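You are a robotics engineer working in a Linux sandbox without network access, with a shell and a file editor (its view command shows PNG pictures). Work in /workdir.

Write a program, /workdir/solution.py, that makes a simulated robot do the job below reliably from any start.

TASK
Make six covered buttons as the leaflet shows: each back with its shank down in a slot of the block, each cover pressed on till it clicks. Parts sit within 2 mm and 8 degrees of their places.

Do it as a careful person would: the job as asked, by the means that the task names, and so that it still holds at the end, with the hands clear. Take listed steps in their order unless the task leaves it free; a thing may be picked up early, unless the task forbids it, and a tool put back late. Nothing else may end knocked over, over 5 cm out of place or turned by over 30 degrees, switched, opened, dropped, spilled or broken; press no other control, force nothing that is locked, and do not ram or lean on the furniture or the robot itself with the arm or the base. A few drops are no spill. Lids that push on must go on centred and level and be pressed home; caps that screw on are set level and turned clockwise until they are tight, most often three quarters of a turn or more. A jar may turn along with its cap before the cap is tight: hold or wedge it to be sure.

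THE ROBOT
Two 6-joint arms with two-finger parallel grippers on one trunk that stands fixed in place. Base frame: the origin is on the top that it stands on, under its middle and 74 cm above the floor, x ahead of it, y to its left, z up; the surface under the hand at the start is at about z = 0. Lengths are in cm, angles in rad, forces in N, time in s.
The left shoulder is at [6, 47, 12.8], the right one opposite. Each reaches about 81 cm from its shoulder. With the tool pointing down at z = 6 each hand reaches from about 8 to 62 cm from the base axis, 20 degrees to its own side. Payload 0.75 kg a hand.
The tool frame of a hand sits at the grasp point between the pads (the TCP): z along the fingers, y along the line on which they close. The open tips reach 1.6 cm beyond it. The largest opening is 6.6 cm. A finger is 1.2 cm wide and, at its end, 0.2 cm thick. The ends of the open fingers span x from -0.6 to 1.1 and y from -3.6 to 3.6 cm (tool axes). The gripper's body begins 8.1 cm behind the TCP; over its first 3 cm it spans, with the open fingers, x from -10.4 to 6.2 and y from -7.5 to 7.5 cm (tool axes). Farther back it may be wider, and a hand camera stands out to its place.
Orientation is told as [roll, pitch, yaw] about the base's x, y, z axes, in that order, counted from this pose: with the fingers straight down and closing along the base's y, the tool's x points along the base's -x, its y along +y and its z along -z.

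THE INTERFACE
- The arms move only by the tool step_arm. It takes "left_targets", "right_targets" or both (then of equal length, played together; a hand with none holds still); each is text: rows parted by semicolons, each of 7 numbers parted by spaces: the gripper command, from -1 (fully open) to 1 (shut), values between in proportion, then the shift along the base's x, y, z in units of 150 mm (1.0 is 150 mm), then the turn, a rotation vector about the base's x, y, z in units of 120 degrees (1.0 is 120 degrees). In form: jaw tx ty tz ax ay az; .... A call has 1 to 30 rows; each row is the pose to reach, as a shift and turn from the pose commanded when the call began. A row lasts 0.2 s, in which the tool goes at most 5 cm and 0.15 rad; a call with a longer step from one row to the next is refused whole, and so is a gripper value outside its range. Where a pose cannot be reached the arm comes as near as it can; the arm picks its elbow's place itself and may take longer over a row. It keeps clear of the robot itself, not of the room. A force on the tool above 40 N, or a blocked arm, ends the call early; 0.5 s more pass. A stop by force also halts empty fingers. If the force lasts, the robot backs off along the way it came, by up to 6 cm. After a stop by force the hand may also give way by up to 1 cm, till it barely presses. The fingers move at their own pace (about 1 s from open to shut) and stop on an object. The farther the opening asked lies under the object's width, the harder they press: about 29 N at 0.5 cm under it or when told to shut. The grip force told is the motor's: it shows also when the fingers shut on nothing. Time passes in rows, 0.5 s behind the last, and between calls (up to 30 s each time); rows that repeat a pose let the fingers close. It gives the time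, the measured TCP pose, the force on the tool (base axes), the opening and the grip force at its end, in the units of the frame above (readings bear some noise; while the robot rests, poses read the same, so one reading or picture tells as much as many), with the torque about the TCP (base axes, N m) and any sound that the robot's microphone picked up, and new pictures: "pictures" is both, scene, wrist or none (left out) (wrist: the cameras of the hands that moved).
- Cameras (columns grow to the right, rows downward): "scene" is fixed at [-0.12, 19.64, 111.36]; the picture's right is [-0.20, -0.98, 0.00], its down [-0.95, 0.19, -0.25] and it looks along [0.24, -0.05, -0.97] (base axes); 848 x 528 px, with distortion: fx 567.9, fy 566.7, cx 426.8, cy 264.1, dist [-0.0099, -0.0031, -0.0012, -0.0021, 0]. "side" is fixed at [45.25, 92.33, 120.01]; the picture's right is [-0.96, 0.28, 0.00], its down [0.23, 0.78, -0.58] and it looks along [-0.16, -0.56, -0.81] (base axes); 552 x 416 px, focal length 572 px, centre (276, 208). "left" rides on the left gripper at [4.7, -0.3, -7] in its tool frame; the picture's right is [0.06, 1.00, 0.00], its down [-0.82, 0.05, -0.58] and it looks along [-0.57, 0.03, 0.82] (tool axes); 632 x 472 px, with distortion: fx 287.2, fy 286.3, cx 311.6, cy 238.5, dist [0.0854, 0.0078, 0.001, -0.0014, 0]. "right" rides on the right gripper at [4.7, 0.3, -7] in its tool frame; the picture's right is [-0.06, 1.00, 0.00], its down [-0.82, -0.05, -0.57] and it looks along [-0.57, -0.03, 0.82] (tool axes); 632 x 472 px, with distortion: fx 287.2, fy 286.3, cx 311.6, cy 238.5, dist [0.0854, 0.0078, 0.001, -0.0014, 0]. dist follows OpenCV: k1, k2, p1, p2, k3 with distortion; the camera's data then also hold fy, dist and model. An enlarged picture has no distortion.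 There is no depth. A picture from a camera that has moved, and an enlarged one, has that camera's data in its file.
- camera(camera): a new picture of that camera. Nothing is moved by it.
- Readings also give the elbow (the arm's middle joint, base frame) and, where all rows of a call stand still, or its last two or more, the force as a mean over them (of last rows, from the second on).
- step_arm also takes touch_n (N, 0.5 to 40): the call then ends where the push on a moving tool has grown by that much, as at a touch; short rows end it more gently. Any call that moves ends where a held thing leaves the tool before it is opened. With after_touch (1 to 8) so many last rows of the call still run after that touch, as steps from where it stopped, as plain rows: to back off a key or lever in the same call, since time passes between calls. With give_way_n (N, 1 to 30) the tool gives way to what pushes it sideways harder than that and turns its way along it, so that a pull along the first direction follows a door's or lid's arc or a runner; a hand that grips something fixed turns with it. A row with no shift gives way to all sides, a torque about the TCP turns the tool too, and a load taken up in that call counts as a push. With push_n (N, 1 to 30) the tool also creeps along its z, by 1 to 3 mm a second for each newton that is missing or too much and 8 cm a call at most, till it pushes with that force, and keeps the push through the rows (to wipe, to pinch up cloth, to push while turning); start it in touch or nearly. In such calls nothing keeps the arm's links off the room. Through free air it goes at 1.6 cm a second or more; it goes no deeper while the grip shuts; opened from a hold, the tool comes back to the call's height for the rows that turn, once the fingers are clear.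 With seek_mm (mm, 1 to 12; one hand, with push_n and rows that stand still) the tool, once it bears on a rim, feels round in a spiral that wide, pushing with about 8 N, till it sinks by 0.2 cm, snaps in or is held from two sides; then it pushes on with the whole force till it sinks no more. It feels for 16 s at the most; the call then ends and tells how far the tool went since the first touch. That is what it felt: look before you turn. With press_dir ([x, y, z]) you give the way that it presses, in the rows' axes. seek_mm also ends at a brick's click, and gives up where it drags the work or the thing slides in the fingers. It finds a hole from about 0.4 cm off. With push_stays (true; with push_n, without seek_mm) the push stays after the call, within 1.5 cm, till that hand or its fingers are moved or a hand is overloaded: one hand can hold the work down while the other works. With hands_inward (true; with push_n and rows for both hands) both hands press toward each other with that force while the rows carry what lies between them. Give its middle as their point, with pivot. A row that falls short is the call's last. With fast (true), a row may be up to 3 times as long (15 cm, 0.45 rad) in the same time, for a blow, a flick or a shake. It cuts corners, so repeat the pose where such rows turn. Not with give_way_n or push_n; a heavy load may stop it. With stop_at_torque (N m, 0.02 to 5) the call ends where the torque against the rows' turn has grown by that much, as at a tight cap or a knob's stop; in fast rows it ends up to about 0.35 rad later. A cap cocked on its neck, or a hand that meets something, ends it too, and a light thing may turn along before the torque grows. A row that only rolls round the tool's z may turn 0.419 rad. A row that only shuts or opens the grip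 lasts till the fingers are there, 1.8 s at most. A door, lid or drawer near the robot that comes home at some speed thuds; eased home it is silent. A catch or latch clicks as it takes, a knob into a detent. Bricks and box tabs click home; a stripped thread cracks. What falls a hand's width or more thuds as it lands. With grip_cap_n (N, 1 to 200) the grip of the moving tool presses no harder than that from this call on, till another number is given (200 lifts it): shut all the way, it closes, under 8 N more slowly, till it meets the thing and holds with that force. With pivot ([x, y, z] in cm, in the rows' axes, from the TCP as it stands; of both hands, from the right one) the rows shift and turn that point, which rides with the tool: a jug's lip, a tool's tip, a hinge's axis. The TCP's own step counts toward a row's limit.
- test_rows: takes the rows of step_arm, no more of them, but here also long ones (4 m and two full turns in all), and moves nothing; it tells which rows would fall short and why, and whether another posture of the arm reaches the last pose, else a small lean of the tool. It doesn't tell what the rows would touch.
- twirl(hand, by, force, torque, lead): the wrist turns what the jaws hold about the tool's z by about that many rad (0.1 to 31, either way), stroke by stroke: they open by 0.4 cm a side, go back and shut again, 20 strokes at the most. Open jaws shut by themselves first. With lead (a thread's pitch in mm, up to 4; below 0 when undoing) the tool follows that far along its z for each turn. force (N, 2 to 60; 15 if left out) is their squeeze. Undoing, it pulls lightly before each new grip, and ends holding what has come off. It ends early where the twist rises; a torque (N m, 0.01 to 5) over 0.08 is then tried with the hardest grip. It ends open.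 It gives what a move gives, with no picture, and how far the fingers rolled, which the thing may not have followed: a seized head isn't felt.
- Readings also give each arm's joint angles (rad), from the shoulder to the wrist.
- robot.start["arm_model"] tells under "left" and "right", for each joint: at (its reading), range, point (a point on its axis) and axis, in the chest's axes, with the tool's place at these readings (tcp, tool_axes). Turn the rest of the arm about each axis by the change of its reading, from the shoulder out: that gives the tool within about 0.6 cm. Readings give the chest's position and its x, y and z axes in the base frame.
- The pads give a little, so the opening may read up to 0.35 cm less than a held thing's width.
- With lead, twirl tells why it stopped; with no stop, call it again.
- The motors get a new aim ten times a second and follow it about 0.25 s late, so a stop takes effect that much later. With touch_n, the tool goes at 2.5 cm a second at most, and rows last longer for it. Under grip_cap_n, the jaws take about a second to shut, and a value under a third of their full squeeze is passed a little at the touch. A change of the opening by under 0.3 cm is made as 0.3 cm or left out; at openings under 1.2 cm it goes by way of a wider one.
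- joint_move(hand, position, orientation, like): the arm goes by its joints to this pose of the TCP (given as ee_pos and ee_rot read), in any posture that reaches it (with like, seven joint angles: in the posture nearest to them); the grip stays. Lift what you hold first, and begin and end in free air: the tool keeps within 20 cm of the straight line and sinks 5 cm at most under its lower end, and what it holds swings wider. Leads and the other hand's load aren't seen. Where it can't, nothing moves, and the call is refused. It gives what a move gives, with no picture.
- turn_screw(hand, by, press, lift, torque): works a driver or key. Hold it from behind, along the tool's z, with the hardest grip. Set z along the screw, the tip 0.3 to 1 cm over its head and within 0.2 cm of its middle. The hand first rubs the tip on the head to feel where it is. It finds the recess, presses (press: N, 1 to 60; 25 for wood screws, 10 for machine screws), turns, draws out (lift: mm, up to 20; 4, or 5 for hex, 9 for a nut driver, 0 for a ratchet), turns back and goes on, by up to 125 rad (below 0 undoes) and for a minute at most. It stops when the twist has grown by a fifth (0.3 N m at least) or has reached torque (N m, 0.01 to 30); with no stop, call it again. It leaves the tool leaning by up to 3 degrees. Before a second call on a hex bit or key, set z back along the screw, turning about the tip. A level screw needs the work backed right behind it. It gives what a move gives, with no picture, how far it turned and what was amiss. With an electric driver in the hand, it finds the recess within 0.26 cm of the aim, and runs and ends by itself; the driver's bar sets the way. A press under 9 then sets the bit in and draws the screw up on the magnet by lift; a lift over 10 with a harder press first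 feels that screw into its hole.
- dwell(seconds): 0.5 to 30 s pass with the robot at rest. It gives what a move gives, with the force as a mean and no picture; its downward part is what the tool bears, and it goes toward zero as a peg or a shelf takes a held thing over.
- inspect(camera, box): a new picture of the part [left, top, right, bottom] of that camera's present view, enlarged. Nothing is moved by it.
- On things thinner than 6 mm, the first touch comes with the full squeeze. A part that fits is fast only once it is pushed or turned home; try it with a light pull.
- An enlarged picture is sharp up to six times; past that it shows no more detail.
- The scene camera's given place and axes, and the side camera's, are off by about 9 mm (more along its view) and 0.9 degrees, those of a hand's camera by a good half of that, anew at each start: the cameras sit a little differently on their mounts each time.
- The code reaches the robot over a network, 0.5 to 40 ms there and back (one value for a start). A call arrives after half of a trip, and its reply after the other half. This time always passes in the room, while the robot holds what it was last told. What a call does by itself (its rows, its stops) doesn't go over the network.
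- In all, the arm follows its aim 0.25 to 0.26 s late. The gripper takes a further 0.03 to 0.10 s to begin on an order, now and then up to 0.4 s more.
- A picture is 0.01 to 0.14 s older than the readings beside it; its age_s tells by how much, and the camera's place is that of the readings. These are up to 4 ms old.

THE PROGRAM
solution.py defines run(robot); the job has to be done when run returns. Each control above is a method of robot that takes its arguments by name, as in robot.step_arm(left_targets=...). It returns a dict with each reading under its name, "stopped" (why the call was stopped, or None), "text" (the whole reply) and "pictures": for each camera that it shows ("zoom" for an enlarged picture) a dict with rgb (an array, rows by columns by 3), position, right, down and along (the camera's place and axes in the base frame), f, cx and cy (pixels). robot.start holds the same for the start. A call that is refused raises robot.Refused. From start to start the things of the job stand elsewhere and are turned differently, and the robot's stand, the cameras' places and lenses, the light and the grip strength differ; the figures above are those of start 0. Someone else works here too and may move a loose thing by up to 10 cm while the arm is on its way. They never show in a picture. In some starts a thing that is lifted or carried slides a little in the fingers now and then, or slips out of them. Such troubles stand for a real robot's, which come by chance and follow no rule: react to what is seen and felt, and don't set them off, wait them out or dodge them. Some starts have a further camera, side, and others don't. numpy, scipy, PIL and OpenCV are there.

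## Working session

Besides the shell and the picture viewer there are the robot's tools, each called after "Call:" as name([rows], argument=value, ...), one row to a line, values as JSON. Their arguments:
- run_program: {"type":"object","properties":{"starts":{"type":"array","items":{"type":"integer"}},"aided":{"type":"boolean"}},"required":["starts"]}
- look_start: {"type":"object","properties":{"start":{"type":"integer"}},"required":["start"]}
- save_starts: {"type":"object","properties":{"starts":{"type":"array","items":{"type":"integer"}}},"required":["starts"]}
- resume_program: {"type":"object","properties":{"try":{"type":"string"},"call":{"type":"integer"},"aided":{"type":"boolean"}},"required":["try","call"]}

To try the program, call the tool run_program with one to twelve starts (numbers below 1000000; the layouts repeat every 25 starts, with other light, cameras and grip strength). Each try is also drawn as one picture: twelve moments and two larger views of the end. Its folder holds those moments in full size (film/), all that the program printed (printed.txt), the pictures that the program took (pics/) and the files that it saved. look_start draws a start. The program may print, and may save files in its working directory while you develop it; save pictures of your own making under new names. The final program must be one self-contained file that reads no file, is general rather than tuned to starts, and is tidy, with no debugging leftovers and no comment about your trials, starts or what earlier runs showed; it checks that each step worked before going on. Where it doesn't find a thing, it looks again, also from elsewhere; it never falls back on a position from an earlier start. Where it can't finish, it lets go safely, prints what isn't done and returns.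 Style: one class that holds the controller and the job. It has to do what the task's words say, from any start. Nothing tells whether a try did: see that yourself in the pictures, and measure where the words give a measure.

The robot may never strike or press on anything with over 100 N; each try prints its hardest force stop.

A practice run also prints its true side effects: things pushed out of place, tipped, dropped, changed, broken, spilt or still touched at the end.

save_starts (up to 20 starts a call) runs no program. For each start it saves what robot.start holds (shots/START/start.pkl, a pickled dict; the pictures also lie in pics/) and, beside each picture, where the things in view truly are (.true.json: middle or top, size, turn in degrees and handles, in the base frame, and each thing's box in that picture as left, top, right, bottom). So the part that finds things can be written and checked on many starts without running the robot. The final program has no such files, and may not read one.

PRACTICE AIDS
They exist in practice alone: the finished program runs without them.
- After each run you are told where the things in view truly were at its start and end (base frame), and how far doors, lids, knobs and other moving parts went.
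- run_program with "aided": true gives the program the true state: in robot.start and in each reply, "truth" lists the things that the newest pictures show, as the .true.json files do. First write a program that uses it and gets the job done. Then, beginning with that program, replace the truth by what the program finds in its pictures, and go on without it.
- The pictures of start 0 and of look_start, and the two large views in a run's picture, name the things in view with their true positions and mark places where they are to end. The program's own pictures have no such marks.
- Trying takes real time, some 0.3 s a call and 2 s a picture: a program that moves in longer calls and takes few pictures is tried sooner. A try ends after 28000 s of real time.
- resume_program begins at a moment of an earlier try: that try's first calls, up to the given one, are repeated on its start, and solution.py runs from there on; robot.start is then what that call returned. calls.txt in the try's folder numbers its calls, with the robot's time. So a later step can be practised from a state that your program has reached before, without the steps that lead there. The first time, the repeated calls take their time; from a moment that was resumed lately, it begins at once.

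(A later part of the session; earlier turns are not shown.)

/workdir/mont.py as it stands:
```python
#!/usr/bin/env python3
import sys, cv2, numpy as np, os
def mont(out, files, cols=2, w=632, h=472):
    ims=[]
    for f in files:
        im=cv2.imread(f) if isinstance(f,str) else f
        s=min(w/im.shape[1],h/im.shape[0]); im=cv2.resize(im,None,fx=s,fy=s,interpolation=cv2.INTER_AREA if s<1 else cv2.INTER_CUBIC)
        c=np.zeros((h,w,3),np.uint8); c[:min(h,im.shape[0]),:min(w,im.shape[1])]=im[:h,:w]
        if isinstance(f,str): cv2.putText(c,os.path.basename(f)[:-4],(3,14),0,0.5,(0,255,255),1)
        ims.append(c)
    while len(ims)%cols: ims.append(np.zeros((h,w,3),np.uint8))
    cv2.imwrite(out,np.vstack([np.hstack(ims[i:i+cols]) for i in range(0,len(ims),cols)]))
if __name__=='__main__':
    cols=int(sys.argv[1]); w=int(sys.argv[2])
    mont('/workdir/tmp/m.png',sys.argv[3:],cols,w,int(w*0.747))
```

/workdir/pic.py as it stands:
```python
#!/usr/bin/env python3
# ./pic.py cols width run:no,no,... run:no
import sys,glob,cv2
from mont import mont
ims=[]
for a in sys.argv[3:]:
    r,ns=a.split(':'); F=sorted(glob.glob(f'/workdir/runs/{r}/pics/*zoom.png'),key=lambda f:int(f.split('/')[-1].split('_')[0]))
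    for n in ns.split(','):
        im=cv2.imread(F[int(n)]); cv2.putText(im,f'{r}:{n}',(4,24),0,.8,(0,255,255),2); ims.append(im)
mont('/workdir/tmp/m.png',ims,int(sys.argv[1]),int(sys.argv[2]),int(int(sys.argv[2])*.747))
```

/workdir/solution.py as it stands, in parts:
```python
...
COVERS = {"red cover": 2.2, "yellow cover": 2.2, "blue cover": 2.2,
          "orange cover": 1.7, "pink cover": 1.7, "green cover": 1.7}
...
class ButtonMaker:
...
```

Call:
run_program(starts=[401200,412302,423408,434509,445611,456712,467813,478918,490019,501120,512221,523324], aided=false)

```text
start 401200: the program ran to its end; ended at 775 s after 450 calls; force stops 0; side effects: none; picture: runs/033_start401200/film.png
truly, at the start (base frame, cm): large button back middle [16.4, 22.9, 0.8], turned 77.0 degrees; large button back middle [38.1, 41.0, 1.6], turned -3.0 degrees; large button back middle [28.4, 49.9, 1.6], turned -157.0 degrees; small button back middle [38.5, 48.1, 1.6], turned -3.0 degrees; small button back middle [22.7, 25.3, 0.8], turned 64.0 degrees; small button back middle [15.5, 28.5, 0.8], turned -88.0 degrees; blue button cover middle [48.1, -21.7, 0.7], turned 123.0 degrees; yellow button cover middle [20.0, 4.8, 0.7], turned -148.0 degrees; red button cover middle [31.1, -6.2, 1.5], turned 78.0 degrees; green button cover middle [29.4, -17.1, 1.5], turned -94.0 degrees; pink button cover middle [38.0, -10.5, 1.5], turned -94.0 degrees; orange button cover middle [15.5, -8.3, 0.7], turned -144.0 degrees; cover board middle [34.0, -10.2, 0.4], turned -94.0 degrees; back board middle [34.1, 41.2, 0.8], turned -93.0 degrees; button block middle [33.7, 14.0, 1.0], turned -90.0 degrees; button leaflet middle [57.4, 15.2, 13.3], turned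 -89.0 degrees
truly, at the end (base frame, cm): large button back middle [36.8, 7.2, 2.0], turned 90.0 degrees; large button back middle [36.8, 14.0, 2.0], turned 90.0 degrees; large button back middle [36.8, 20.8, 2.0], turned -90.0 degrees; small button back middle [30.2, 20.9, 2.0], turned -90.0 degrees; small button back middle [30.2, 7.2, 2.0], turned 90.0 degrees; blue button cover middle [36.8, 20.8, 2.8], turned -160.0 degrees; yellow button cover middle [36.8, 14.0, 2.8], turned -118.0 degrees; red button cover middle [36.8, 7.2, 2.8], turned 78.0 degrees; green button cover middle [30.2, 20.9, 2.8], turned -34.0 degrees; pink button cover middle [30.2, 14.0, 2.8], turned -77.0 degrees; orange button cover middle [30.2, 7.2, 2.8], turned -127.0 degrees; orange neckerchief middle [36.4, -47.3, 2.0], its own corners [[34.8, -60.5, 0.1], [40.9, -47.4, 0.1], [42.8, -33.0, 0.1], [24.0, -45.4, 0.1]], 24% lying open; back board middle [34.1, 41.2, 0.8], turned -93.0 degrees; yellow t-shirt middle [32.5, 78.0, 2.2], its own corners (two of the hem, then the upper outer ends) [[37.5, 80.4, 0.3], [32.1, 77.4, 0.2], [29.2, 84.2, 0.1], [36.9, 66.5, 0.1]], the middle of its top edge [28.0, 74.5, 0.2], 22% lying open; button block middle [33.7, 14.0, 1.0], turned -90.0 degrees; cover board middle [34.0, -10.2, 0.4], turned -94.0 degrees
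All six buttons are made.

start 412302: the program ran to its end; ended at 851 s after 483 calls; force stops 0; side effects: none; picture: runs/033_start412302/film.png
truly, at the start (base frame, cm): large button back middle [13.5, 4.4, 0.8], turned -90.0 degrees; large button back middle [32.7, 34.0, 1.6], turned 0.0 degrees; large button back middle [45.0, 46.4, 0.8], turned 114.0 degrees; small button back middle [32.7, 41.2, 1.6], turned 0.0 degrees; small button back middle [17.9, 14.0, 0.8], turned 166.0 degrees; small button back middle [21.3, 34.0, 1.6], turned 6.0 degrees; blue button cover middle [38.6, -17.0, 1.1], turned 26.0 degrees; yellow button cover middle [28.9, -7.9, 1.5], turned -153.0 degrees; red button cover middle [8.9, -2.0, 0.7], turned 90.0 degrees; green button cover middle [24.7, -23.2, 1.5], turned -90.0 degrees; pink button cover middle [32.7, -16.0, 1.5], turned -90.0 degrees; orange button cover middle [14.6, -17.0, 0.7], turned -68.0 degrees; button block middle [28.7, 9.0, 1.0], turned -90.0 degrees; button leaflet middle [50.4, 9.6, 13.3], turned -95.0 degrees; cover board middle [28.7, -16.0, 0.4], turned -90.0 degrees; back board middle [28.7, 34.0, 0.8], turned -90.0 degrees
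truly, at the end (base frame, cm): large button back middle [31.8, 2.3, 2.0], turned -90.0 degrees; large button back middle [31.8, 9.0, 2.0], turned 90.0 degrees; large button back middle [31.8, 15.9, 2.0], turned 90.0 degrees; small button back middle [25.2, 15.8, 2.0], turned 90.0 degrees; small button back middle [25.2, 2.2, 2.0], turned -90.0 degrees; small button back middle [25.2, 9.0, 2.0], turned -90.0 degrees; blue button cover middle [31.8, 15.9, 2.8], turned -63.0 degrees; yellow button cover middle [31.8, 9.0, 2.8], turned -153.0 degrees; red button cover middle [31.8, 2.3, 2.8], turned 60.0 degrees; green button cover middle [25.2, 15.8, 2.8], turned -45.0 degrees; pink button cover middle [25.2, 9.0, 2.8], turned -45.0 degrees; orange button cover middle [25.2, 2.2, 2.8], turned -39.0 degrees; orange neckerchief middle [31.4, -52.3, 2.0], its own corners [[29.8, -65.5, 0.1], [35.9, -52.4, 0.1], [37.8, -38.0, 0.1], [19.0, -50.4, 0.1]], 24% lying open; back board middle [28.8, 34.0, 0.8], turned -90.0 degrees; yellow t-shirt middle [27.5, 73.0, 2.2], its own corners (two of the hem, then the upper outer ends) [[32.5, 75.4, 0.3], [27.1, 72.4, 0.2], [24.2, 79.2, 0.1], [31.9, 61.5, 0.1]], the middle of its top edge [23.0, 69.5, 0.2], 22% lying open; cover board middle [28.7, -16.0, 0.4], turned -90.0 degrees
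All six buttons are made.

start 423408: the program ran to its end; ended at 938 s after 525 calls; force stops 0; side effects: none; picture: runs/033_start423408/film.png
truly, at the start (base frame, cm): large button back middle [17.9, 21.5, 0.8], turned 152.0 degrees; large button back middle [37.3, 41.1, 1.6], turned -6.0 degrees; large button back middle [25.6, 33.6, 1.6], turned 27.0 degrees; small button back middle [38.0, 48.3, 1.6], turned -6.0 degrees; small button back middle [52.0, 43.2, 0.8], turned 14.0 degrees; small button back middle [39.2, 32.2, 1.5], turned 101.0 degrees; blue button cover middle [47.0, -13.2, 0.7], turned -6.0 degrees; yellow button cover middle [21.4, -7.1, 0.7], turned -24.0 degrees; red button cover middle [20.6, 10.6, 0.7], turned 4.0 degrees; green button cover middle [29.7, -18.2, 1.5], turned -90.0 degrees; pink button cover middle [37.7, -11.0, 1.5], turned -90.0 degrees; orange button cover middle [49.7, -22.2, 0.7], turned 45.0 degrees; cover board middle [33.7, -11.0, 0.4], turned -90.0 degrees; button block middle [33.7, 14.0, 1.0], turned -90.0 degrees; button leaflet middle [54.5, 14.5, 13.3], turned -90.0 degrees; back board middle [33.3, 41.5, 0.8], turned -96.0 degrees
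truly, at the end (base frame, cm): large button back middle [36.8, 7.2, 2.0], turned -90.0 degrees; large button back middle [36.8, 20.8, 2.0], turned 90.0 degrees; large button back middle [36.8, 14.0, 2.0], turned -91.0 degrees; small button back middle [30.2, 20.8, 2.0], turned -90.0 degrees; small button back middle [30.2, 14.0, 2.0], turned -90.0 degrees; small button back middle [30.2, 7.2, 2.0], turned -90.0 degrees; blue button cover middle [36.8, 20.8, 2.8], turned 175.0 degrees; yellow button cover middle [36.8, 14.0, 2.8], turned -23.0 degrees; red button cover middle [36.8, 7.2, 2.8], turned 5.0 degrees; green button cover middle [30.2, 20.8, 2.8], turned -30.0 degrees; pink button cover middle [30.2, 14.0, 2.8], turned -45.0 degrees; orange button cover middle [30.2, 7.2, 2.8], turned 89.0 degrees; orange neckerchief middle [36.4, -47.4, 2.0], its own corners [[34.7, -60.5, 0.1], [40.9, -47.5, 0.1], [42.8, -33.0, 0.1], [24.0, -45.4, 0.1]], 24% lying open; back board middle [33.3, 41.5, 0.8], turned -96.0 degrees; yellow t-shirt middle [32.5, 78.0, 2.2], its own corners (two of the hem, then the upper outer ends) [[37.5, 80.3, 0.3], [32.1, 77.4, 0.2], [29.3, 84.2, 0.1], [36.9, 66.5, 0.1]], the middle of its top edge [28.0, 74.5, 0.2], 22% lying open; button block middle [33.7, 14.0, 1.0], turned -90.0 degrees
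Setback: the block is not where it was.
All six buttons are made.

start 434509: the program ran to its end; ended at 826 s after 460 calls; force stops 0; side effects: none; picture: runs/033_start434509/film.png
truly, at the start (base frame, cm): large button back middle [19.9, 50.3, 0.8], turned 34.0 degrees; large button back middle [37.7, 44.0, 1.6], turned 0.0 degrees; large button back middle [27.3, 54.3, 1.6], turned -136.0 degrees; small button back middle [37.7, 51.2, 1.6], turned 0.0 degrees; small button back middle [50.0, 54.7, 0.8], turned 74.0 degrees; small button back middle [30.2, 62.5, 0.8], turned -26.0 degrees; blue button cover middle [56.5, -16.1, 0.7], turned 62.0 degrees; yellow button cover middle [24.3, -24.5, 0.7], turned -76.0 degrees; red button cover middle [19.2, 0.8, 0.7], turned -64.0 degrees; green button cover middle [30.4, -14.4, 1.5], turned -95.0 degrees; pink button cover middle [39.0, -8.0, 1.5], turned -95.0 degrees; orange button cover middle [19.6, 9.2, 0.7], turned 2.0 degrees; orange neckerchief middle [36.4, -42.4, 2.0], its own corners [[34.7, -55.5, 0.1], [40.9, -42.5, 0.1], [42.8, -28.0, 0.1], [24.0, -40.4, 0.1]], 24% lying open; button block middle [33.7, 19.0, 1.0], turned -90.0 degrees; back board middle [33.7, 44.0, 0.8], turned -90.0 degrees; button leaflet middle [57.6, 18.3, 13.3], turned -87.0 degrees
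truly, at the end (base frame, cm): large button back middle [36.8, 19.0, 2.0], turned -90.0 degrees; large button back middle [36.8, 12.2, 2.0], turned 90.0 degrees; large button back middle [36.8, 25.8, 2.0], turned -90.0 degrees; small button back middle [30.2, 12.1, 2.0], turned -90.0 degrees; small button back middle [30.2, 19.0, 2.0], turned 90.0 degrees; small button back middle [30.2, 25.8, 2.0], turned -90.0 degrees; blue button cover middle [36.8, 25.8, 2.8], turned 137.0 degrees; yellow button cover middle [36.8, 19.0, 2.8], turned -79.0 degrees; red button cover middle [36.8, 12.2, 2.8], turned -34.0 degrees; green button cover middle [30.2, 25.8, 2.8], turned -118.0 degrees; pink button cover middle [30.2, 19.0, 2.8], turned -126.0 degrees; orange button cover middle [30.2, 12.1, 2.8], turned 17.0 degrees; back board middle [33.8, 44.1, 0.8], turned -90.0 degrees; orange neckerchief middle [36.4, -42.4, 2.0], its own corners [[34.7, -55.5, 0.1], [40.9, -42.5, 0.1], [42.8, -28.0, 0.1], [24.0, -40.4, 0.1]], 24% lying open; button block middle [33.7, 19.0, 1.0], turned -90.0 degrees; yellow t-shirt middle [32.5, 83.0, 2.2], its own corners (two of the hem, then the upper outer ends) [[37.5, 85.3, 0.3], [32.1, 82.4, 0.2], [29.3, 89.2, 0.1], [36.9, 71.5, 0.1]], the middle of its top edge [28.0, 79.5, 0.2], 22% lying open
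All six buttons are made.

start 445611: the program ran to its end; ended at 919 s after 507 calls; force stops 0; side effects: none; picture: runs/033_start445611/film.png
truly, at the start (base frame, cm): large button back middle [49.3, 53.0, 0.8], turned -54.0 degrees; large button back middle [37.7, 39.0, 1.6], turned 0.0 degrees; large button back middle [26.9, 29.5, 1.6], turned -33.0 degrees; small button back middle [37.7, 46.2, 1.6], turned 0.0 degrees; small button back middle [19.8, 6.1, 0.8], turned 90.0 degrees; small button back middle [56.3, 49.4, 0.8], turned 148.0 degrees; blue button cover middle [53.9, -25.4, 0.7], turned -114.0 degrees; yellow button cover middle [15.5, -5.7, 0.7], turned -143.0 degrees; red button cover middle [20.0, -17.5, 0.7], turned 14.0 degrees; green button cover middle [29.7, -18.2, 1.5], turned -90.0 degrees; pink button cover middle [37.7, -11.0, 1.5], turned -90.0 degrees; orange button cover middle [59.0, -18.4, 0.7], turned -87.0 degrees; cover board middle [33.7, -11.0, 0.4], turned -90.0 degrees; button block middle [33.7, 14.0, 1.0], turned -90.0 degrees; back board middle [33.7, 39.0, 0.8], turned -90.0 degrees; button leaflet middle [57.3, 11.8, 13.3], turned -78.0 degrees
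truly, at the end (base frame, cm): large button back middle [36.8, 20.8, 2.0], turned -90.0 degrees; large button back middle [36.8, 14.0, 2.0], turned 90.0 degrees; large button back middle [36.8, 7.3, 2.0], turned 90.0 degrees; small button back middle [30.2, 14.1, 2.0], turned 90.0 degrees; small button back middle [30.2, 7.2, 2.0], turned 90.0 degrees; small button back middle [30.2, 20.8, 2.0], turned 90.0 degrees; blue button cover middle [36.8, 20.8, 2.8], turned -53.0 degrees; yellow button cover middle [36.8, 14.0, 2.8], turned -112.0 degrees; red button cover middle [36.8, 7.3, 2.8], turned 45.0 degrees; green button cover middle [30.2, 20.8, 2.8], turned -29.0 degrees; pink button cover middle [30.2, 14.1, 2.8], turned -45.0 degrees; orange button cover middle [30.2, 7.2, 2.8], turned 109.0 degrees; orange neckerchief middle [36.4, -47.3, 2.0], its own corners [[34.8, -60.5, 0.1], [40.9, -47.4, 0.1], [42.8, -33.0, 0.1], [24.0, -45.4, 0.1]], 24% lying open; back board middle [33.7, 39.0, 0.8], turned -90.0 degrees; yellow t-shirt middle [32.5, 78.0, 2.2], its own corners (two of the hem, then the upper outer ends) [[37.5, 80.4, 0.3], [32.1, 77.4, 0.2], [29.2, 84.2, 0.1], [36.9, 66.5, 0.1]], the middle of its top edge [28.0, 74.5, 0.2], 22% lying open; button block middle [33.7, 14.0, 1.0], turned -90.0 degrees
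Setback: the large back is not where it was seen.
All six buttons are made.

start 456712: the program ran to its end; ended at 838 s after 481 calls; force stops 0; side effects: none; picture: runs/033_start456712/film.png
truly, at the start (base frame, cm): large button back middle [22.1, 49.5, 1.6], turned -79.0 degrees; large button back middle [32.7, 39.0, 1.6], turned 0.0 degrees; large button back middle [15.0, 9.6, 0.8], turned 7.0 degrees; small button back middle [32.7, 46.2, 1.6], turned 0.0 degrees; small button back middle [17.4, 32.6, 0.8], turned -118.0 degrees; small button back middle [39.8, 54.0, 0.8], turned 84.0 degrees; blue button cover middle [11.6, -20.6, 0.7], turned -24.0 degrees; yellow button cover middle [15.2, -6.4, 0.7], turned 37.0 degrees; red button cover middle [31.9, -21.9, 1.5], turned 49.0 degrees; green button cover middle [24.7, -18.2, 1.5], turned -90.0 degrees; pink button cover middle [32.7, -11.0, 1.5], turned -90.0 degrees; orange button cover middle [48.5, -12.3, 0.7], turned -116.0 degrees; orange neckerchief middle [31.4, -47.4, 2.0], its own corners [[29.7, -60.5, 0.1], [35.9, -47.5, 0.1], [37.8, -33.0, 0.1], [19.0, -45.4, 0.1]], 24% lying open; back board middle [28.7, 39.0, 0.8], turned -90.0 degrees; cover board middle [28.7, -11.0, 0.4], turned -90.0 degrees; yellow t-shirt middle [27.5, 78.0, 2.2], its own corners (two of the hem, then the upper outer ends) [[32.5, 80.3, 0.3], [27.1, 77.4, 0.2], [24.3, 84.2, 0.1], [31.9, 66.5, 0.1]], the middle of its top edge [23.0, 74.5, 0.2], 22% lying open
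truly, at the end (base frame, cm): large button back middle [31.8, 20.8, 2.0], turned -90.0 degrees; large button back middle [31.8, 14.0, 2.0], turned 90.0 degrees; large button back middle [31.8, 7.2, 2.0], turned 90.0 degrees; small button back middle [25.2, 14.0, 2.0], turned 90.0 degrees; small button back middle [25.2, 7.1, 2.0], turned -90.0 degrees; small button back middle [25.2, 20.8, 2.0], turned 90.0 degrees; blue button cover middle [31.8, 20.8, 2.8], turned 21.0 degrees; yellow button cover middle [31.8, 14.0, 2.8], turned 112.0 degrees; red button cover middle [31.8, 7.2, 2.8], turned -13.0 degrees; green button cover middle [25.2, 20.8, 2.8], turned -137.0 degrees; pink button cover middle [25.2, 14.0, 2.8], turned -92.0 degrees; orange button cover middle [25.2, 7.1, 2.8], turned 19.0 degrees; orange neckerchief middle [31.4, -47.4, 2.0], its own corners [[29.7, -60.5, 0.1], [35.9, -47.5, 0.1], [37.8, -33.0, 0.1], [19.0, -45.4, 0.1]], 24% lying open; back board middle [28.7, 39.0, 0.8], turned -90.0 degrees; yellow t-shirt middle [27.5, 78.0, 2.2], its own corners (two of the hem, then the upper outer ends) [[32.5, 80.3, 0.3], [27.1, 77.4, 0.2], [24.3, 84.2, 0.1], [31.9, 66.5, 0.1]], the middle of its top edge [23.0, 74.5, 0.2], 22% lying open; button block middle [28.7, 14.0, 1.0], turned -90.0 degrees
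All six buttons are made.

start 467813: the program ran to its end; ended at 1494 s after 728 calls; force stops 0; side effects: none; picture: runs/033_start467813/film.png
truly, at the start (base frame, cm): large button back middle [43.5, 38.7, 0.8], turned -49.0 degrees; large button back middle [32.7, 34.0, 1.6], turned 0.0 degrees; large button back middle [13.3, 18.6, 0.8], turned 164.0 degrees; small button back middle [32.7, 41.2, 1.6], turned 0.0 degrees; small button back middle [14.6, 26.0, 0.8], turned 30.0 degrees; small button back middle [24.9, 43.8, 1.5], turned -152.0 degrees; blue button cover middle [54.3, -23.8, 0.7], turned -29.0 degrees; yellow button cover middle [19.5, -8.2, 1.2], turned -170.0 degrees; red button cover middle [11.7, -11.8, 0.7], turned 63.0 degrees; green button cover middle [24.7, -23.2, 1.5], turned -90.0 degrees; pink button cover middle [32.7, -16.0, 1.5], turned -90.0 degrees; orange button cover middle [35.1, -6.9, 1.5], turned 125.0 degrees; back board middle [28.7, 34.0, 0.8], turned -90.0 degrees; cover board middle [28.7, -16.0, 0.4], turned -90.0 degrees; button block middle [28.7, 9.0, 1.0], turned -90.0 degrees; button leaflet middle [50.6, 7.9, 13.3], turned -91.0 degrees
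truly, at the end (base frame, cm): large button back middle [31.8, 15.8, 2.0], turned -90.0 degrees; large button back middle [31.8, 9.1, 2.0], turned 90.0 degrees; large button back middle [31.8, 2.2, 2.0], turned -90.0 degrees; small button back middle [25.2, 9.0, 2.0], turned 90.0 degrees; small button back middle [25.2, 2.2, 2.0], turned 90.0 degrees; small button back middle [25.2, 15.8, 2.0], turned 89.0 degrees; blue button cover middle [31.8, 15.8, 2.8], turned -59.0 degrees; yellow button cover middle [31.8, 9.1, 2.8], turned 130.0 degrees; red button cover middle [16.4, 3.0, 0.7], turned 63.0 degrees; green button cover middle [25.2, 15.8, 2.8], turned -30.0 degrees; pink button cover middle [25.2, 9.0, 2.8], turned -30.0 degrees; orange button cover middle [25.2, 2.2, 2.8], turned -87.0 degrees; orange neckerchief middle [31.4, -52.3, 2.0], its own corners [[29.8, -65.5, 0.1], [35.9, -52.4, 0.1], [37.8, -38.0, 0.1], [19.0, -50.4, 0.1]], 24% lying open; back board middle [28.9, 34.1, 0.8], turned -91.0 degrees; yellow t-shirt middle [27.5, 73.0, 2.2], its own corners (two of the hem, then the upper outer ends) [[32.5, 75.4, 0.3], [27.1, 72.4, 0.2], [24.2, 79.2, 0.1], [31.9, 61.5, 0.1]], the middle of its top edge [23.0, 69.5, 0.2], 22% lying open; cover board middle [28.6, -16.1, 0.4], turned -90.0 degrees
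Setback: the block is not where it was.
Setback: the block is not where it was.
Setback: the block is not where it was.
Setback: the block is not where it was.
Setback: the block is not where it was.
Setback: the block is not where it was.
Setback: the block is not where it was.
Setback: the block is not where it was.
Not done: red cover (slot 3)

start 478918: the program ran to its end; ended at 949 s after 567 calls; force stops 0; side effects: none; picture: runs/033_start478918/film.png
truly, at the start (base frame, cm): large button back middle [50.5, 50.6, 0.8], turned 81.0 degrees; large button back middle [37.7, 39.0, 1.6], turned 0.0 degrees; large button back middle [19.9, 36.5, 0.8], turned 158.0 degrees; small button back middle [37.7, 46.2, 1.6], turned 0.0 degrees; small button back middle [28.5, 30.1, 1.6], turned 83.0 degrees; small button back middle [16.8, 10.3, 0.8], turned -11.0 degrees; blue button cover middle [50.6, -14.1, 0.7], turned 74.0 degrees; yellow button cover middle [16.9, -2.2, 0.7], turned 47.0 degrees; red button cover middle [22.1, -24.2, 0.7], turned -24.0 degrees; green button cover middle [31.1, -17.7, 1.5], turned -90.0 degrees; pink button cover middle [39.0, -10.5, 1.5], turned -90.0 degrees; orange button cover middle [34.4, -4.9, 1.5], turned -67.0 degrees; cover board middle [35.0, -10.5, 0.4], turned -90.0 degrees; back board middle [33.7, 39.0, 0.8], turned -90.0 degrees; button block middle [33.7, 14.0, 1.0], turned -90.0 degrees; button leaflet middle [57.8, 13.9, 13.3], turned -93.0 degrees
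truly, at the end (base frame, cm): large button back middle [36.8, 20.8, 2.0], turned 90.0 degrees; large button back middle [36.8, 7.2, 2.0], turned 90.0 degrees; large button back middle [36.8, 14.0, 2.0], turned 90.0 degrees; small button back middle [30.2, 20.8, 2.0], turned 90.0 degrees; small button back middle [30.2, 7.2, 2.0], turned 90.0 degrees; small button back middle [30.2, 14.0, 2.0], turned 90.0 degrees; blue button cover middle [36.8, 20.8, 2.8], turned -150.0 degrees; yellow button cover middle [36.8, 14.0, 2.8], turned 77.0 degrees; red button cover middle [36.8, 7.2, 2.8], turned 41.0 degrees; green button cover middle [30.2, 20.8, 2.8], turned -31.0 degrees; pink button cover middle [30.2, 14.0, 2.8], turned -75.0 degrees; orange button cover middle [30.2, 7.2, 2.8], turned -67.0 degrees; orange neckerchief middle [36.4, -47.4, 2.0], its own corners [[34.7, -60.5, 0.1], [40.9, -47.5, 0.1], [42.8, -33.0, 0.1], [24.0, -45.4, 0.1]], 24% lying open; back board middle [33.8, 39.0, 0.8], turned -90.0 degrees; yellow t-shirt middle [32.5, 78.0, 2.2], its own corners (two of the hem, then the upper outer ends) [[37.5, 80.3, 0.3], [32.1, 77.4, 0.2], [29.3, 84.2, 0.1], [36.9, 66.5, 0.1]], the middle of its top edge [28.0, 74.5, 0.2], 22% lying open; button block middle [33.7, 14.0, 1.0], turned -90.0 degrees
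Setback: the large back is gone from under the hand.
All six buttons are made.

start 490019: the program ran to its end; ended at 828 s after 474 calls; force stops 0; side effects: none; picture: runs/033_start490019/film.png
truly, at the start (base frame, cm): large button back middle [52.0, 50.5, 0.8], turned -160.0 degrees; large button back middle [37.7, 39.0, 1.6], turned 0.0 degrees; large button back middle [19.6, 44.7, 0.8], turned 128.0 degrees; small button back middle [37.7, 46.2, 1.6], turned 0.0 degrees; small button back middle [57.9, 43.1, 0.8], turned 82.0 degrees; small button back middle [21.3, 25.8, 0.8], turned -8.0 degrees; blue button cover middle [9.0, -9.9, 0.7], turned 106.0 degrees; yellow button cover middle [33.3, -1.9, 1.5], turned 75.0 degrees; red button cover middle [47.9, -20.9, 0.7], turned -124.0 degrees; green button cover middle [29.7, -18.2, 1.5], turned -90.0 degrees; pink button cover middle [37.7, -11.0, 1.5], turned -90.0 degrees; orange button cover middle [15.2, 4.0, 0.7], turned 176.0 degrees; cover board middle [33.7, -11.0, 0.4], turned -90.0 degrees; button block middle [33.7, 14.0, 1.0], turned -90.0 degrees; button leaflet middle [56.8, 11.3, 13.3], turned -92.0 degrees; back board middle [33.7, 39.0, 0.8], turned -90.0 degrees
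truly, at the end (base frame, cm): large button back middle [36.8, 20.8, 2.0], turned -90.0 degrees; large button back middle [36.8, 7.2, 2.0], turned 90.0 degrees; large button back middle [36.8, 14.0, 2.0], turned 90.0 degrees; small button back middle [30.2, 14.1, 2.0], turned 90.0 degrees; small button back middle [30.2, 20.8, 2.0], turned -90.0 degrees; small button back middle [30.2, 7.2, 2.0], turned 90.0 degrees; blue button cover middle [36.8, 20.8, 2.8], turned 152.0 degrees; yellow button cover middle [36.8, 14.0, 2.8], turned 90.0 degrees; red button cover middle [36.8, 7.2, 2.8], turned -79.0 degrees; green button cover middle [30.2, 20.8, 2.8], turned -30.0 degrees; pink button cover middle [30.2, 14.1, 2.8], turned -45.0 degrees; orange button cover middle [30.2, 7.2, 2.8], turned -138.0 degrees; orange neckerchief middle [36.4, -47.4, 2.0], its own corners [[34.7, -60.5, 0.1], [40.9, -47.5, 0.1], [42.8, -33.0, 0.1], [24.0, -45.4, 0.1]], 24% lying open; back board middle [33.7, 39.0, 0.8], turned -90.0 degrees; yellow t-shirt middle [32.5, 78.0, 2.2], its own corners (two of the hem, then the upper outer ends) [[37.5, 80.3, 0.3], [32.1, 77.4, 0.2], [29.3, 84.2, 0.1], [36.9, 66.5, 0.1]], the middle of its top edge [28.0, 74.5, 0.2], 22% lying open; button block middle [33.7, 14.0, 1.0], turned -90.0 degrees
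Setback: the large back is not where it was seen.
All six buttons are made.

start 501120: the program ran to its end; ended at 786 s after 460 calls; force stops 0; side effects: none; picture: runs/033_start501120/film.png
truly, at the start (base frame, cm): large button back middle [30.9, 55.1, 1.6], turned -135.0 degrees; large button back middle [38.5, 44.6, 1.6], turned -2.0 degrees; large button back middle [18.9, 14.0, 0.8], turned -129.0 degrees; small button back middle [38.7, 51.8, 1.6], turned -2.0 degrees; small button back middle [16.6, 36.7, 0.8], turned 21.0 degrees; small button back middle [21.1, 49.8, 0.8], turned 160.0 degrees; blue button cover middle [22.8, -5.2, 0.7], turned 20.0 degrees; yellow button cover middle [25.3, -22.1, 0.7], turned -133.0 degrees; red button cover middle [55.3, -18.2, 0.7], turned -9.0 degrees; green button cover middle [31.2, -12.3, 1.5], turned -89.0 degrees; pink button cover middle [39.1, -5.0, 1.5], turned -89.0 degrees; orange button cover middle [33.1, 4.8, 1.5], turned 11.0 degrees; orange neckerchief middle [36.4, -42.4, 2.0], its own corners [[34.7, -55.5, 0.1], [40.9, -42.5, 0.1], [42.8, -28.0, 0.1], [24.0, -40.4, 0.1]], 24% lying open; back board middle [34.5, 44.7, 0.8], turned -92.0 degrees; button block middle [33.7, 19.0, 1.0], turned -90.0 degrees; button leaflet middle [56.8, 18.9, 13.3], turned -87.0 degrees
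truly, at the end (base frame, cm): large button back middle [36.8, 25.8, 2.0], turned -90.0 degrees; large button back middle [36.8, 19.0, 2.0], turned 90.0 degrees; large button back middle [36.8, 12.2, 2.0], turned -90.0 degrees; small button back middle [30.2, 19.0, 2.0], turned -90.0 degrees; small button back middle [30.2, 25.8, 2.0], turned 90.0 degrees; blue button cover middle [36.8, 25.8, 2.8], turned 36.0 degrees; yellow button cover middle [36.8, 19.0, 2.8], turned -73.0 degrees; red button cover middle [36.8, 12.2, 2.8], turned 51.0 degrees; green button cover middle [30.2, 25.8, 2.8], turned 1.0 degrees; pink button cover middle [30.2, 19.0, 2.8], turned -30.0 degrees; orange button cover middle [30.2, 12.2, 2.8], turned 57.0 degrees; orange neckerchief middle [36.4, -42.4, 2.0], its own corners [[34.7, -55.5, 0.1], [40.9, -42.5, 0.1], [42.8, -28.0, 0.1], [24.0, -40.4, 0.1]], 24% lying open; back board middle [34.5, 44.7, 0.8], turned -92.0 degrees; button block middle [33.7, 19.0, 1.0], turned -90.0 degrees; yellow t-shirt middle [32.5, 83.0, 2.2], its own corners (two of the hem, then the upper outer ends) [[37.5, 85.3, 0.3], [32.1, 82.4, 0.2], [29.3, 89.2, 0.1], [36.9, 71.5, 0.1]], the middle of its top edge [28.0, 79.5, 0.2], 22% lying open; button leaflet middle [56.8, 18.9, 13.3], turned -87.0 degrees
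All six buttons are made.

start 512221: the program ran to its end; ended at 911 s after 505 calls; force stops 0; side effects: none; picture: runs/033_start512221/film.png
truly, at the start (base frame, cm): large button back middle [11.2, 32.7, 0.8], turned -97.0 degrees; large button back middle [37.7, 39.0, 1.6], turned 0.0 degrees; large button back middle [20.6, 22.1, 0.8], turned -56.0 degrees; small button back middle [37.7, 46.2, 1.6], turned 0.0 degrees; small button back middle [18.4, 7.0, 0.8], turned -59.0 degrees; small button back middle [22.9, 36.7, 0.8], turned 48.0 degrees; blue button cover middle [52.5, -31.0, 0.7], turned -93.0 degrees; yellow button cover middle [35.4, -3.0, 1.5], turned -18.0 degrees; red button cover middle [40.6, -17.2, 1.5], turned -31.0 degrees; green button cover middle [29.7, -18.2, 1.5], turned -90.0 degrees; pink button cover middle [37.7, -11.0, 1.5], turned -90.0 degrees; orange button cover middle [13.0, -7.6, 0.7], turned -148.0 degrees; cover board middle [33.7, -11.0, 0.4], turned -90.0 degrees; button block middle [33.7, 14.0, 1.0], turned -90.0 degrees; button leaflet middle [56.9, 11.4, 13.3], turned -80.0 degrees; back board middle [33.7, 39.0, 0.8], turned -90.0 degrees
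truly, at the end (base frame, cm): large button back middle [36.8, 20.8, 2.0], turned -90.0 degrees; large button back middle [36.8, 14.0, 2.0], turned 90.0 degrees; large button back middle [36.8, 7.2, 2.0], turned 90.0 degrees; small button back middle [30.2, 20.8, 2.0], turned 90.0 degrees; small button back middle [30.2, 7.2, 2.0], turned 90.0 degrees; small button back middle [30.2, 14.0, 2.0], turned 90.0 degrees; blue button cover middle [36.8, 20.8, 2.8], turned -3.0 degrees; yellow button cover middle [36.8, 14.0, 2.8], turned -2.0 degrees; red button cover middle [36.8, 7.2, 2.8], turned 14.0 degrees; green button cover middle [30.2, 20.8, 2.8], turned -30.0 degrees; pink button cover middle [30.2, 14.0, 2.8], turned -44.0 degrees; orange button cover middle [30.2, 7.2, 2.8], turned -118.0 degrees; orange neckerchief middle [36.4, -47.4, 2.0], its own corners [[34.7, -60.5, 0.1], [40.9, -47.5, 0.1], [42.8, -33.0, 0.1], [24.0, -45.4, 0.1]], 24% lying open; back board middle [33.7, 39.0, 0.8], turned -90.0 degrees; yellow t-shirt middle [32.5, 78.0, 2.2], its own corners (two of the hem, then the upper outer ends) [[37.5, 80.3, 0.3], [32.1, 77.4, 0.2], [29.3, 84.2, 0.1], [36.9, 66.5, 0.1]], the middle of its top edge [28.0, 74.5, 0.2], 22% lying open; button block middle [33.7, 14.0, 1.0], turned -90.0 degrees
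Setback: the yellow cover is not where it was seen.
All six buttons are made.

start 523324: the program ran to its end; ended at 790 s after 459 calls; force stops 0; side effects: none; picture: runs/033_start523324/film.png
truly, at the start (base frame, cm): large button back middle [27.4, 37.1, 1.6], turned -16.0 degrees; large button back middle [37.7, 39.0, 1.6], turned 0.0 degrees; large button back middle [30.8, 47.8, 1.6], turned 168.0 degrees; small button back middle [37.7, 46.2, 1.6], turned 0.0 degrees; small button back middle [16.2, 29.4, 0.8], turned 180.0 degrees; small button back middle [34.4, 57.2, 0.8], turned 147.0 degrees; blue button cover middle [51.1, -27.8, 0.7], turned 157.0 degrees; yellow button cover middle [18.4, 17.4, 0.7], turned -28.0 degrees; red button cover middle [19.5, 9.4, 0.7], turned -9.0 degrees; green button cover middle [30.4, -17.3, 1.5], turned -92.0 degrees; pink button cover middle [38.6, -10.4, 1.5], turned -92.0 degrees; orange button cover middle [19.1, -4.3, 0.7], turned 23.0 degrees; cover board middle [34.6, -10.3, 0.4], turned -92.0 degrees; button block middle [33.7, 14.0, 1.0], turned -90.0 degrees; button leaflet middle [56.8, 14.7, 13.3], turned -94.0 degrees; back board middle [33.7, 39.0, 0.8], turned -90.0 degrees
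truly, at the end (base frame, cm): large button back middle [36.8, 7.2, 2.0], turned 90.0 degrees; large button back middle [36.8, 14.0, 2.0], turned 90.0 degrees; large button back middle [36.8, 20.9, 2.0], turned 90.0 degrees; small button back middle [30.2, 14.0, 2.0], turned 90.0 degrees; small button back middle [30.2, 7.3, 2.0], turned -90.0 degrees; small button back middle [30.2, 20.9, 2.0], turned 90.0 degrees; blue button cover middle [36.8, 20.9, 2.8], turned -145.0 degrees; yellow button cover middle [36.8, 14.0, 2.8], turned -12.0 degrees; red button cover middle [36.8, 7.2, 2.8], turned 7.0 degrees; green button cover middle [30.2, 20.9, 2.8], turned -31.0 degrees; pink button cover middle [30.2, 14.0, 2.8], turned -46.0 degrees; orange button cover middle [30.2, 7.3, 2.8], turned 39.0 degrees; orange neckerchief middle [36.4, -47.3, 2.0], its own corners [[34.8, -60.5, 0.1], [40.9, -47.4, 0.1], [42.8, -33.0, 0.1], [24.0, -45.4, 0.1]], 24% lying open; back board middle [33.7, 39.0, 0.8], turned -90.0 degrees; yellow t-shirt middle [32.5, 78.0, 2.2], its own corners (two of the hem, then the upper outer ends) [[37.5, 80.4, 0.3], [32.1, 77.4, 0.2], [29.2, 84.2, 0.1], [36.9, 66.5, 0.1]], the middle of its top edge [28.0, 74.5, 0.2], 22% lying open; button block middle [33.7, 14.0, 1.0], turned -90.0 degrees
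All six buttons are made.
```

```bash
cd /workdir && for s in 467813 423408; do awk '$4=="inspect"{n++; if(p=="inspect" && q!="inspect") printf "%d:(call %s, %ss) ", n-2, $1-1, $2} {q=p;p=$4}' runs/033_start$s/calls.txt; echo; done
```

```text
0:(call 3, 10.4s) 2:(call 7, 20.9s) 4:(call 11, 33.9s) 6:(call 15, 45.3s) 47:(call 219, 395.6s) 58:(call 250, 469.0s) 69:(call 281, 554.5s) 80:(call 314, 637.9s) 91:(call 345, 719.6s) 102:(call 379, 808.2s) 113:(call 412, 899.2s) 124:(call 444, 986.7s) 168:(call 720, 1472.7s) 
0:(call 3, 10.5s) 2:(call 7, 20.3s) 4:(call 11, 32.9s) 6:(call 15, 45.6s) 34:(call 116, 253.3s) 102:(call 517, 907.8s) 
```

```bash
cd /workdir && ./pic.py 3 560 033_start467813:46,57,68,123 033_start423408:32,33
```

```text
(no output)
```

View /workdir/tmp/m.png

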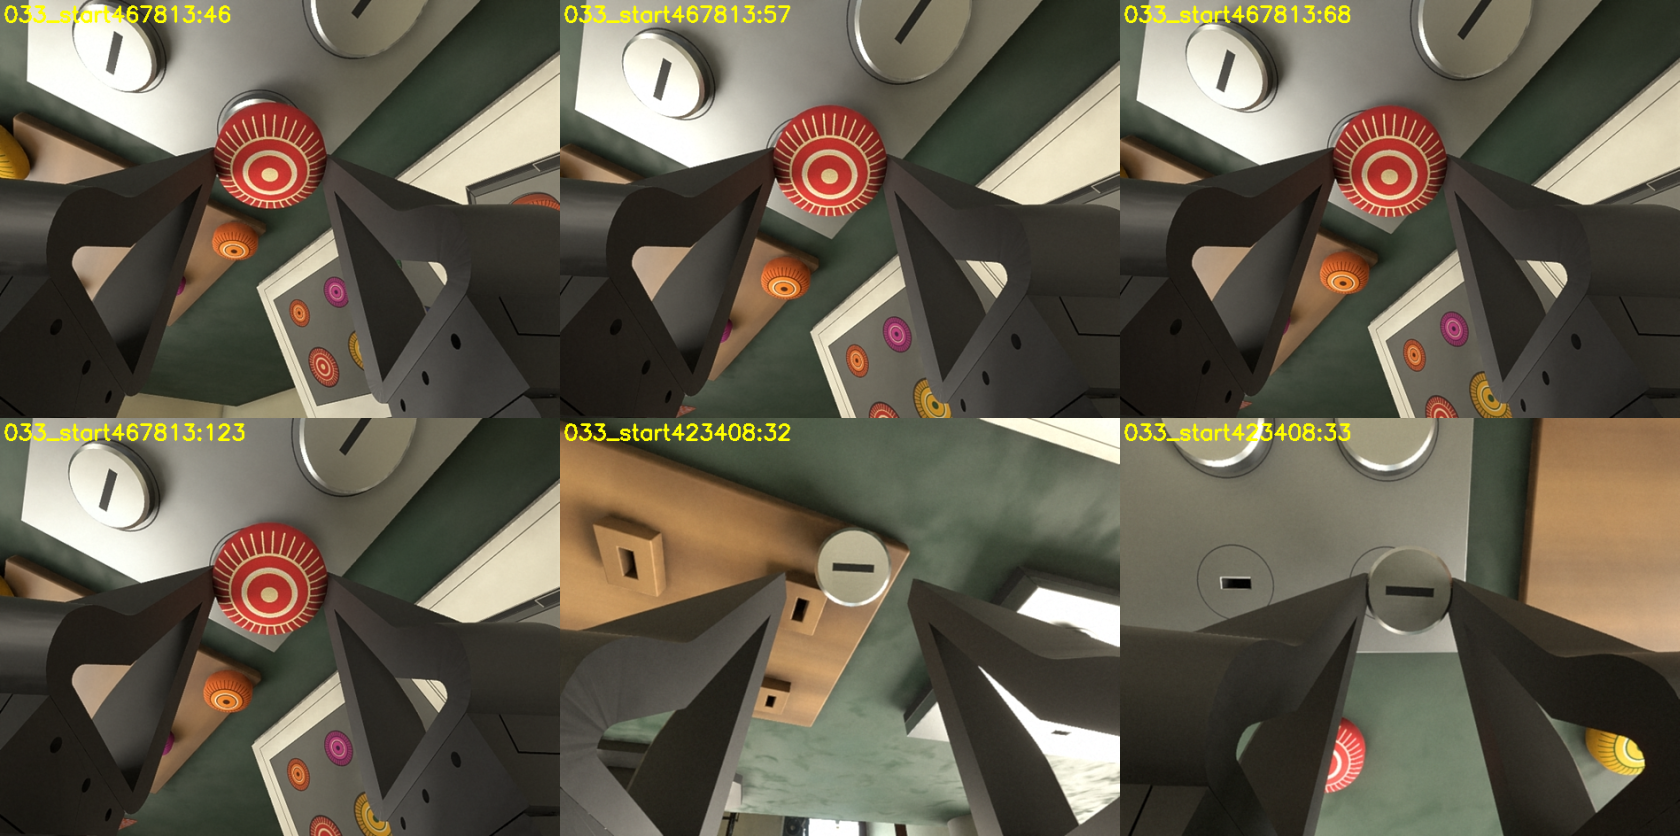

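```bash
cd /workdir && cat src/*.py dev/wrap.py > solution.py && cat >> solution.py <<'E'
_ds=ButtonMaker.do_step
class Stop(Exception): pass
N=[0]
def ds(self,kind,slot):
    if kind in COVERS:
        N[0]+=1
        if N[0]>2: raise Stop()
    return _ds(self,kind,slot)
ButtonMaker.do_step=ds
_run=run
def run(robot):
    try: _run(robot)
    except Stop: print('stopped early for the log')
E
```

```text
(no output)
```

Call:
run_program(starts=[467813,423408], aided=true)

```text
start 467813: the program ran to its end; ended at 406 s after 232 calls; force stops 0; side effects: none; picture: runs/034_start467813/film.png
truly, at the start (base frame, cm): large button back middle [43.5, 38.7, 0.8], turned -49.0 degrees; large button back middle [32.7, 34.0, 1.6], turned 0.0 degrees; large button back middle [13.3, 18.6, 0.8], turned 164.0 degrees; small button back middle [32.7, 41.2, 1.6], turned 0.0 degrees; small button back middle [14.6, 26.0, 0.8], turned 30.0 degrees; small button back middle [24.9, 43.8, 1.5], turned -152.0 degrees; blue button cover middle [54.3, -23.8, 0.7], turned -29.0 degrees; yellow button cover middle [19.5, -8.2, 1.2], turned -170.0 degrees; red button cover middle [11.7, -11.8, 0.7], turned 63.0 degrees; green button cover middle [24.7, -23.2, 1.5], turned -90.0 degrees; pink button cover middle [32.7, -16.0, 1.5], turned -90.0 degrees; orange button cover middle [35.1, -6.9, 1.5], turned 125.0 degrees; back board middle [28.7, 34.0, 0.8], turned -90.0 degrees; cover board middle [28.7, -16.0, 0.4], turned -90.0 degrees; button block middle [28.7, 9.0, 1.0], turned -90.0 degrees; button leaflet middle [50.6, 7.9, 13.3], turned -91.0 degrees
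truly, at the end (base frame, cm): large button back middle [31.8, 15.8, 2.0], turned -90.0 degrees; large button back middle [31.8, 9.0, 2.0], turned 90.0 degrees; large button back middle [31.8, 2.2, 2.0], turned -90.0 degrees; small button back middle [25.2, 9.0, 2.0], turned 90.0 degrees; small button back middle [25.2, 2.3, 2.0], turned 90.0 degrees; small button back middle [25.2, 15.8, 2.0], turned 90.0 degrees; blue button cover middle [54.3, -23.8, 0.7], turned -29.0 degrees; yellow button cover middle [31.8, 9.0, 2.8], turned 131.0 degrees; red button cover middle [31.8, 2.2, 2.8], turned 93.0 degrees; green button cover middle [24.7, -23.2, 1.5], turned -90.0 degrees; pink button cover middle [32.7, -16.0, 1.5], turned -90.0 degrees; orange button cover middle [35.1, -6.9, 1.5], turned 125.0 degrees; button block middle [28.7, 9.0, 1.0], turned -90.0 degrees; button leaflet middle [50.6, 7.9, 13.3], turned -91.0 degrees; orange neckerchief middle [31.4, -52.3, 2.0], its own corners [[29.8, -65.5, 0.1], [35.9, -52.4, 0.1], [37.8, -38.0, 0.1], [19.0, -50.4, 0.1]], 24% lying open; cover board middle [28.7, -16.0, 0.4], turned -90.0 degrees
332 s real, 57 pictures
stopped early for the log

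start 423408: the program ran to its end; ended at 576 s after 314 calls; force stops 0; side effects: none; picture: runs/034_start423408/film.png
truly, at the start (base frame, cm): large button back middle [17.9, 21.5, 0.8], turned 152.0 degrees; large button back middle [37.3, 41.1, 1.6], turned -6.0 degrees; large button back middle [25.6, 33.6, 1.6], turned 27.0 degrees; small button back middle [38.0, 48.3, 1.6], turned -6.0 degrees; small button back middle [52.0, 43.2, 0.8], turned 14.0 degrees; small button back middle [39.2, 32.2, 1.5], turned 101.0 degrees; blue button cover middle [47.0, -13.2, 0.7], turned -6.0 degrees; yellow button cover middle [21.4, -7.1, 0.7], turned -24.0 degrees; red button cover middle [20.6, 10.6, 0.7], turned 4.0 degrees; green button cover middle [29.7, -18.2, 1.5], turned -90.0 degrees; pink button cover middle [37.7, -11.0, 1.5], turned -90.0 degrees; orange button cover middle [49.7, -22.2, 0.7], turned 45.0 degrees; cover board middle [33.7, -11.0, 0.4], turned -90.0 degrees; button block middle [33.7, 14.0, 1.0], turned -90.0 degrees; button leaflet middle [54.5, 14.5, 13.3], turned -90.0 degrees; back board middle [33.3, 41.5, 0.8], turned -96.0 degrees
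truly, at the end (base frame, cm): large button back middle [36.8, 7.2, 2.0], turned -90.0 degrees; large button back middle [36.8, 20.7, 2.0], turned 90.0 degrees; large button back middle [36.8, 13.9, 2.0], turned -90.0 degrees; small button back middle [30.2, 20.8, 2.0], turned -90.0 degrees; small button back middle [30.2, 14.0, 2.0], turned -90.0 degrees; small button back middle [30.2, 7.2, 2.0], turned -90.0 degrees; blue button cover middle [47.0, -13.2, 0.7], turned -6.0 degrees; yellow button cover middle [36.8, 13.9, 2.8], turned -23.0 degrees; red button cover middle [36.8, 7.2, 2.8], turned 20.0 degrees; green button cover middle [29.7, -18.2, 1.5], turned -90.0 degrees; pink button cover middle [37.7, -11.0, 1.5], turned -90.0 degrees; orange button cover middle [49.7, -22.2, 0.7], turned 45.0 degrees; button block middle [33.7, 14.0, 1.0], turned -90.0 degrees; button leaflet middle [54.5, 14.5, 13.3], turned -90.0 degrees; orange neckerchief middle [36.4, -47.4, 2.0], its own corners [[34.7, -60.5, 0.1], [40.9, -47.5, 0.1], [42.8, -33.0, 0.1], [24.0, -45.4, 0.1]], 24% lying open; cover board middle [33.7, -11.0, 0.4], turned -90.0 degrees
Setback: the block is not where it was.
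Setback: the small back is not where it was seen.
502 s real, 77 pictures
stopped early for the log
```

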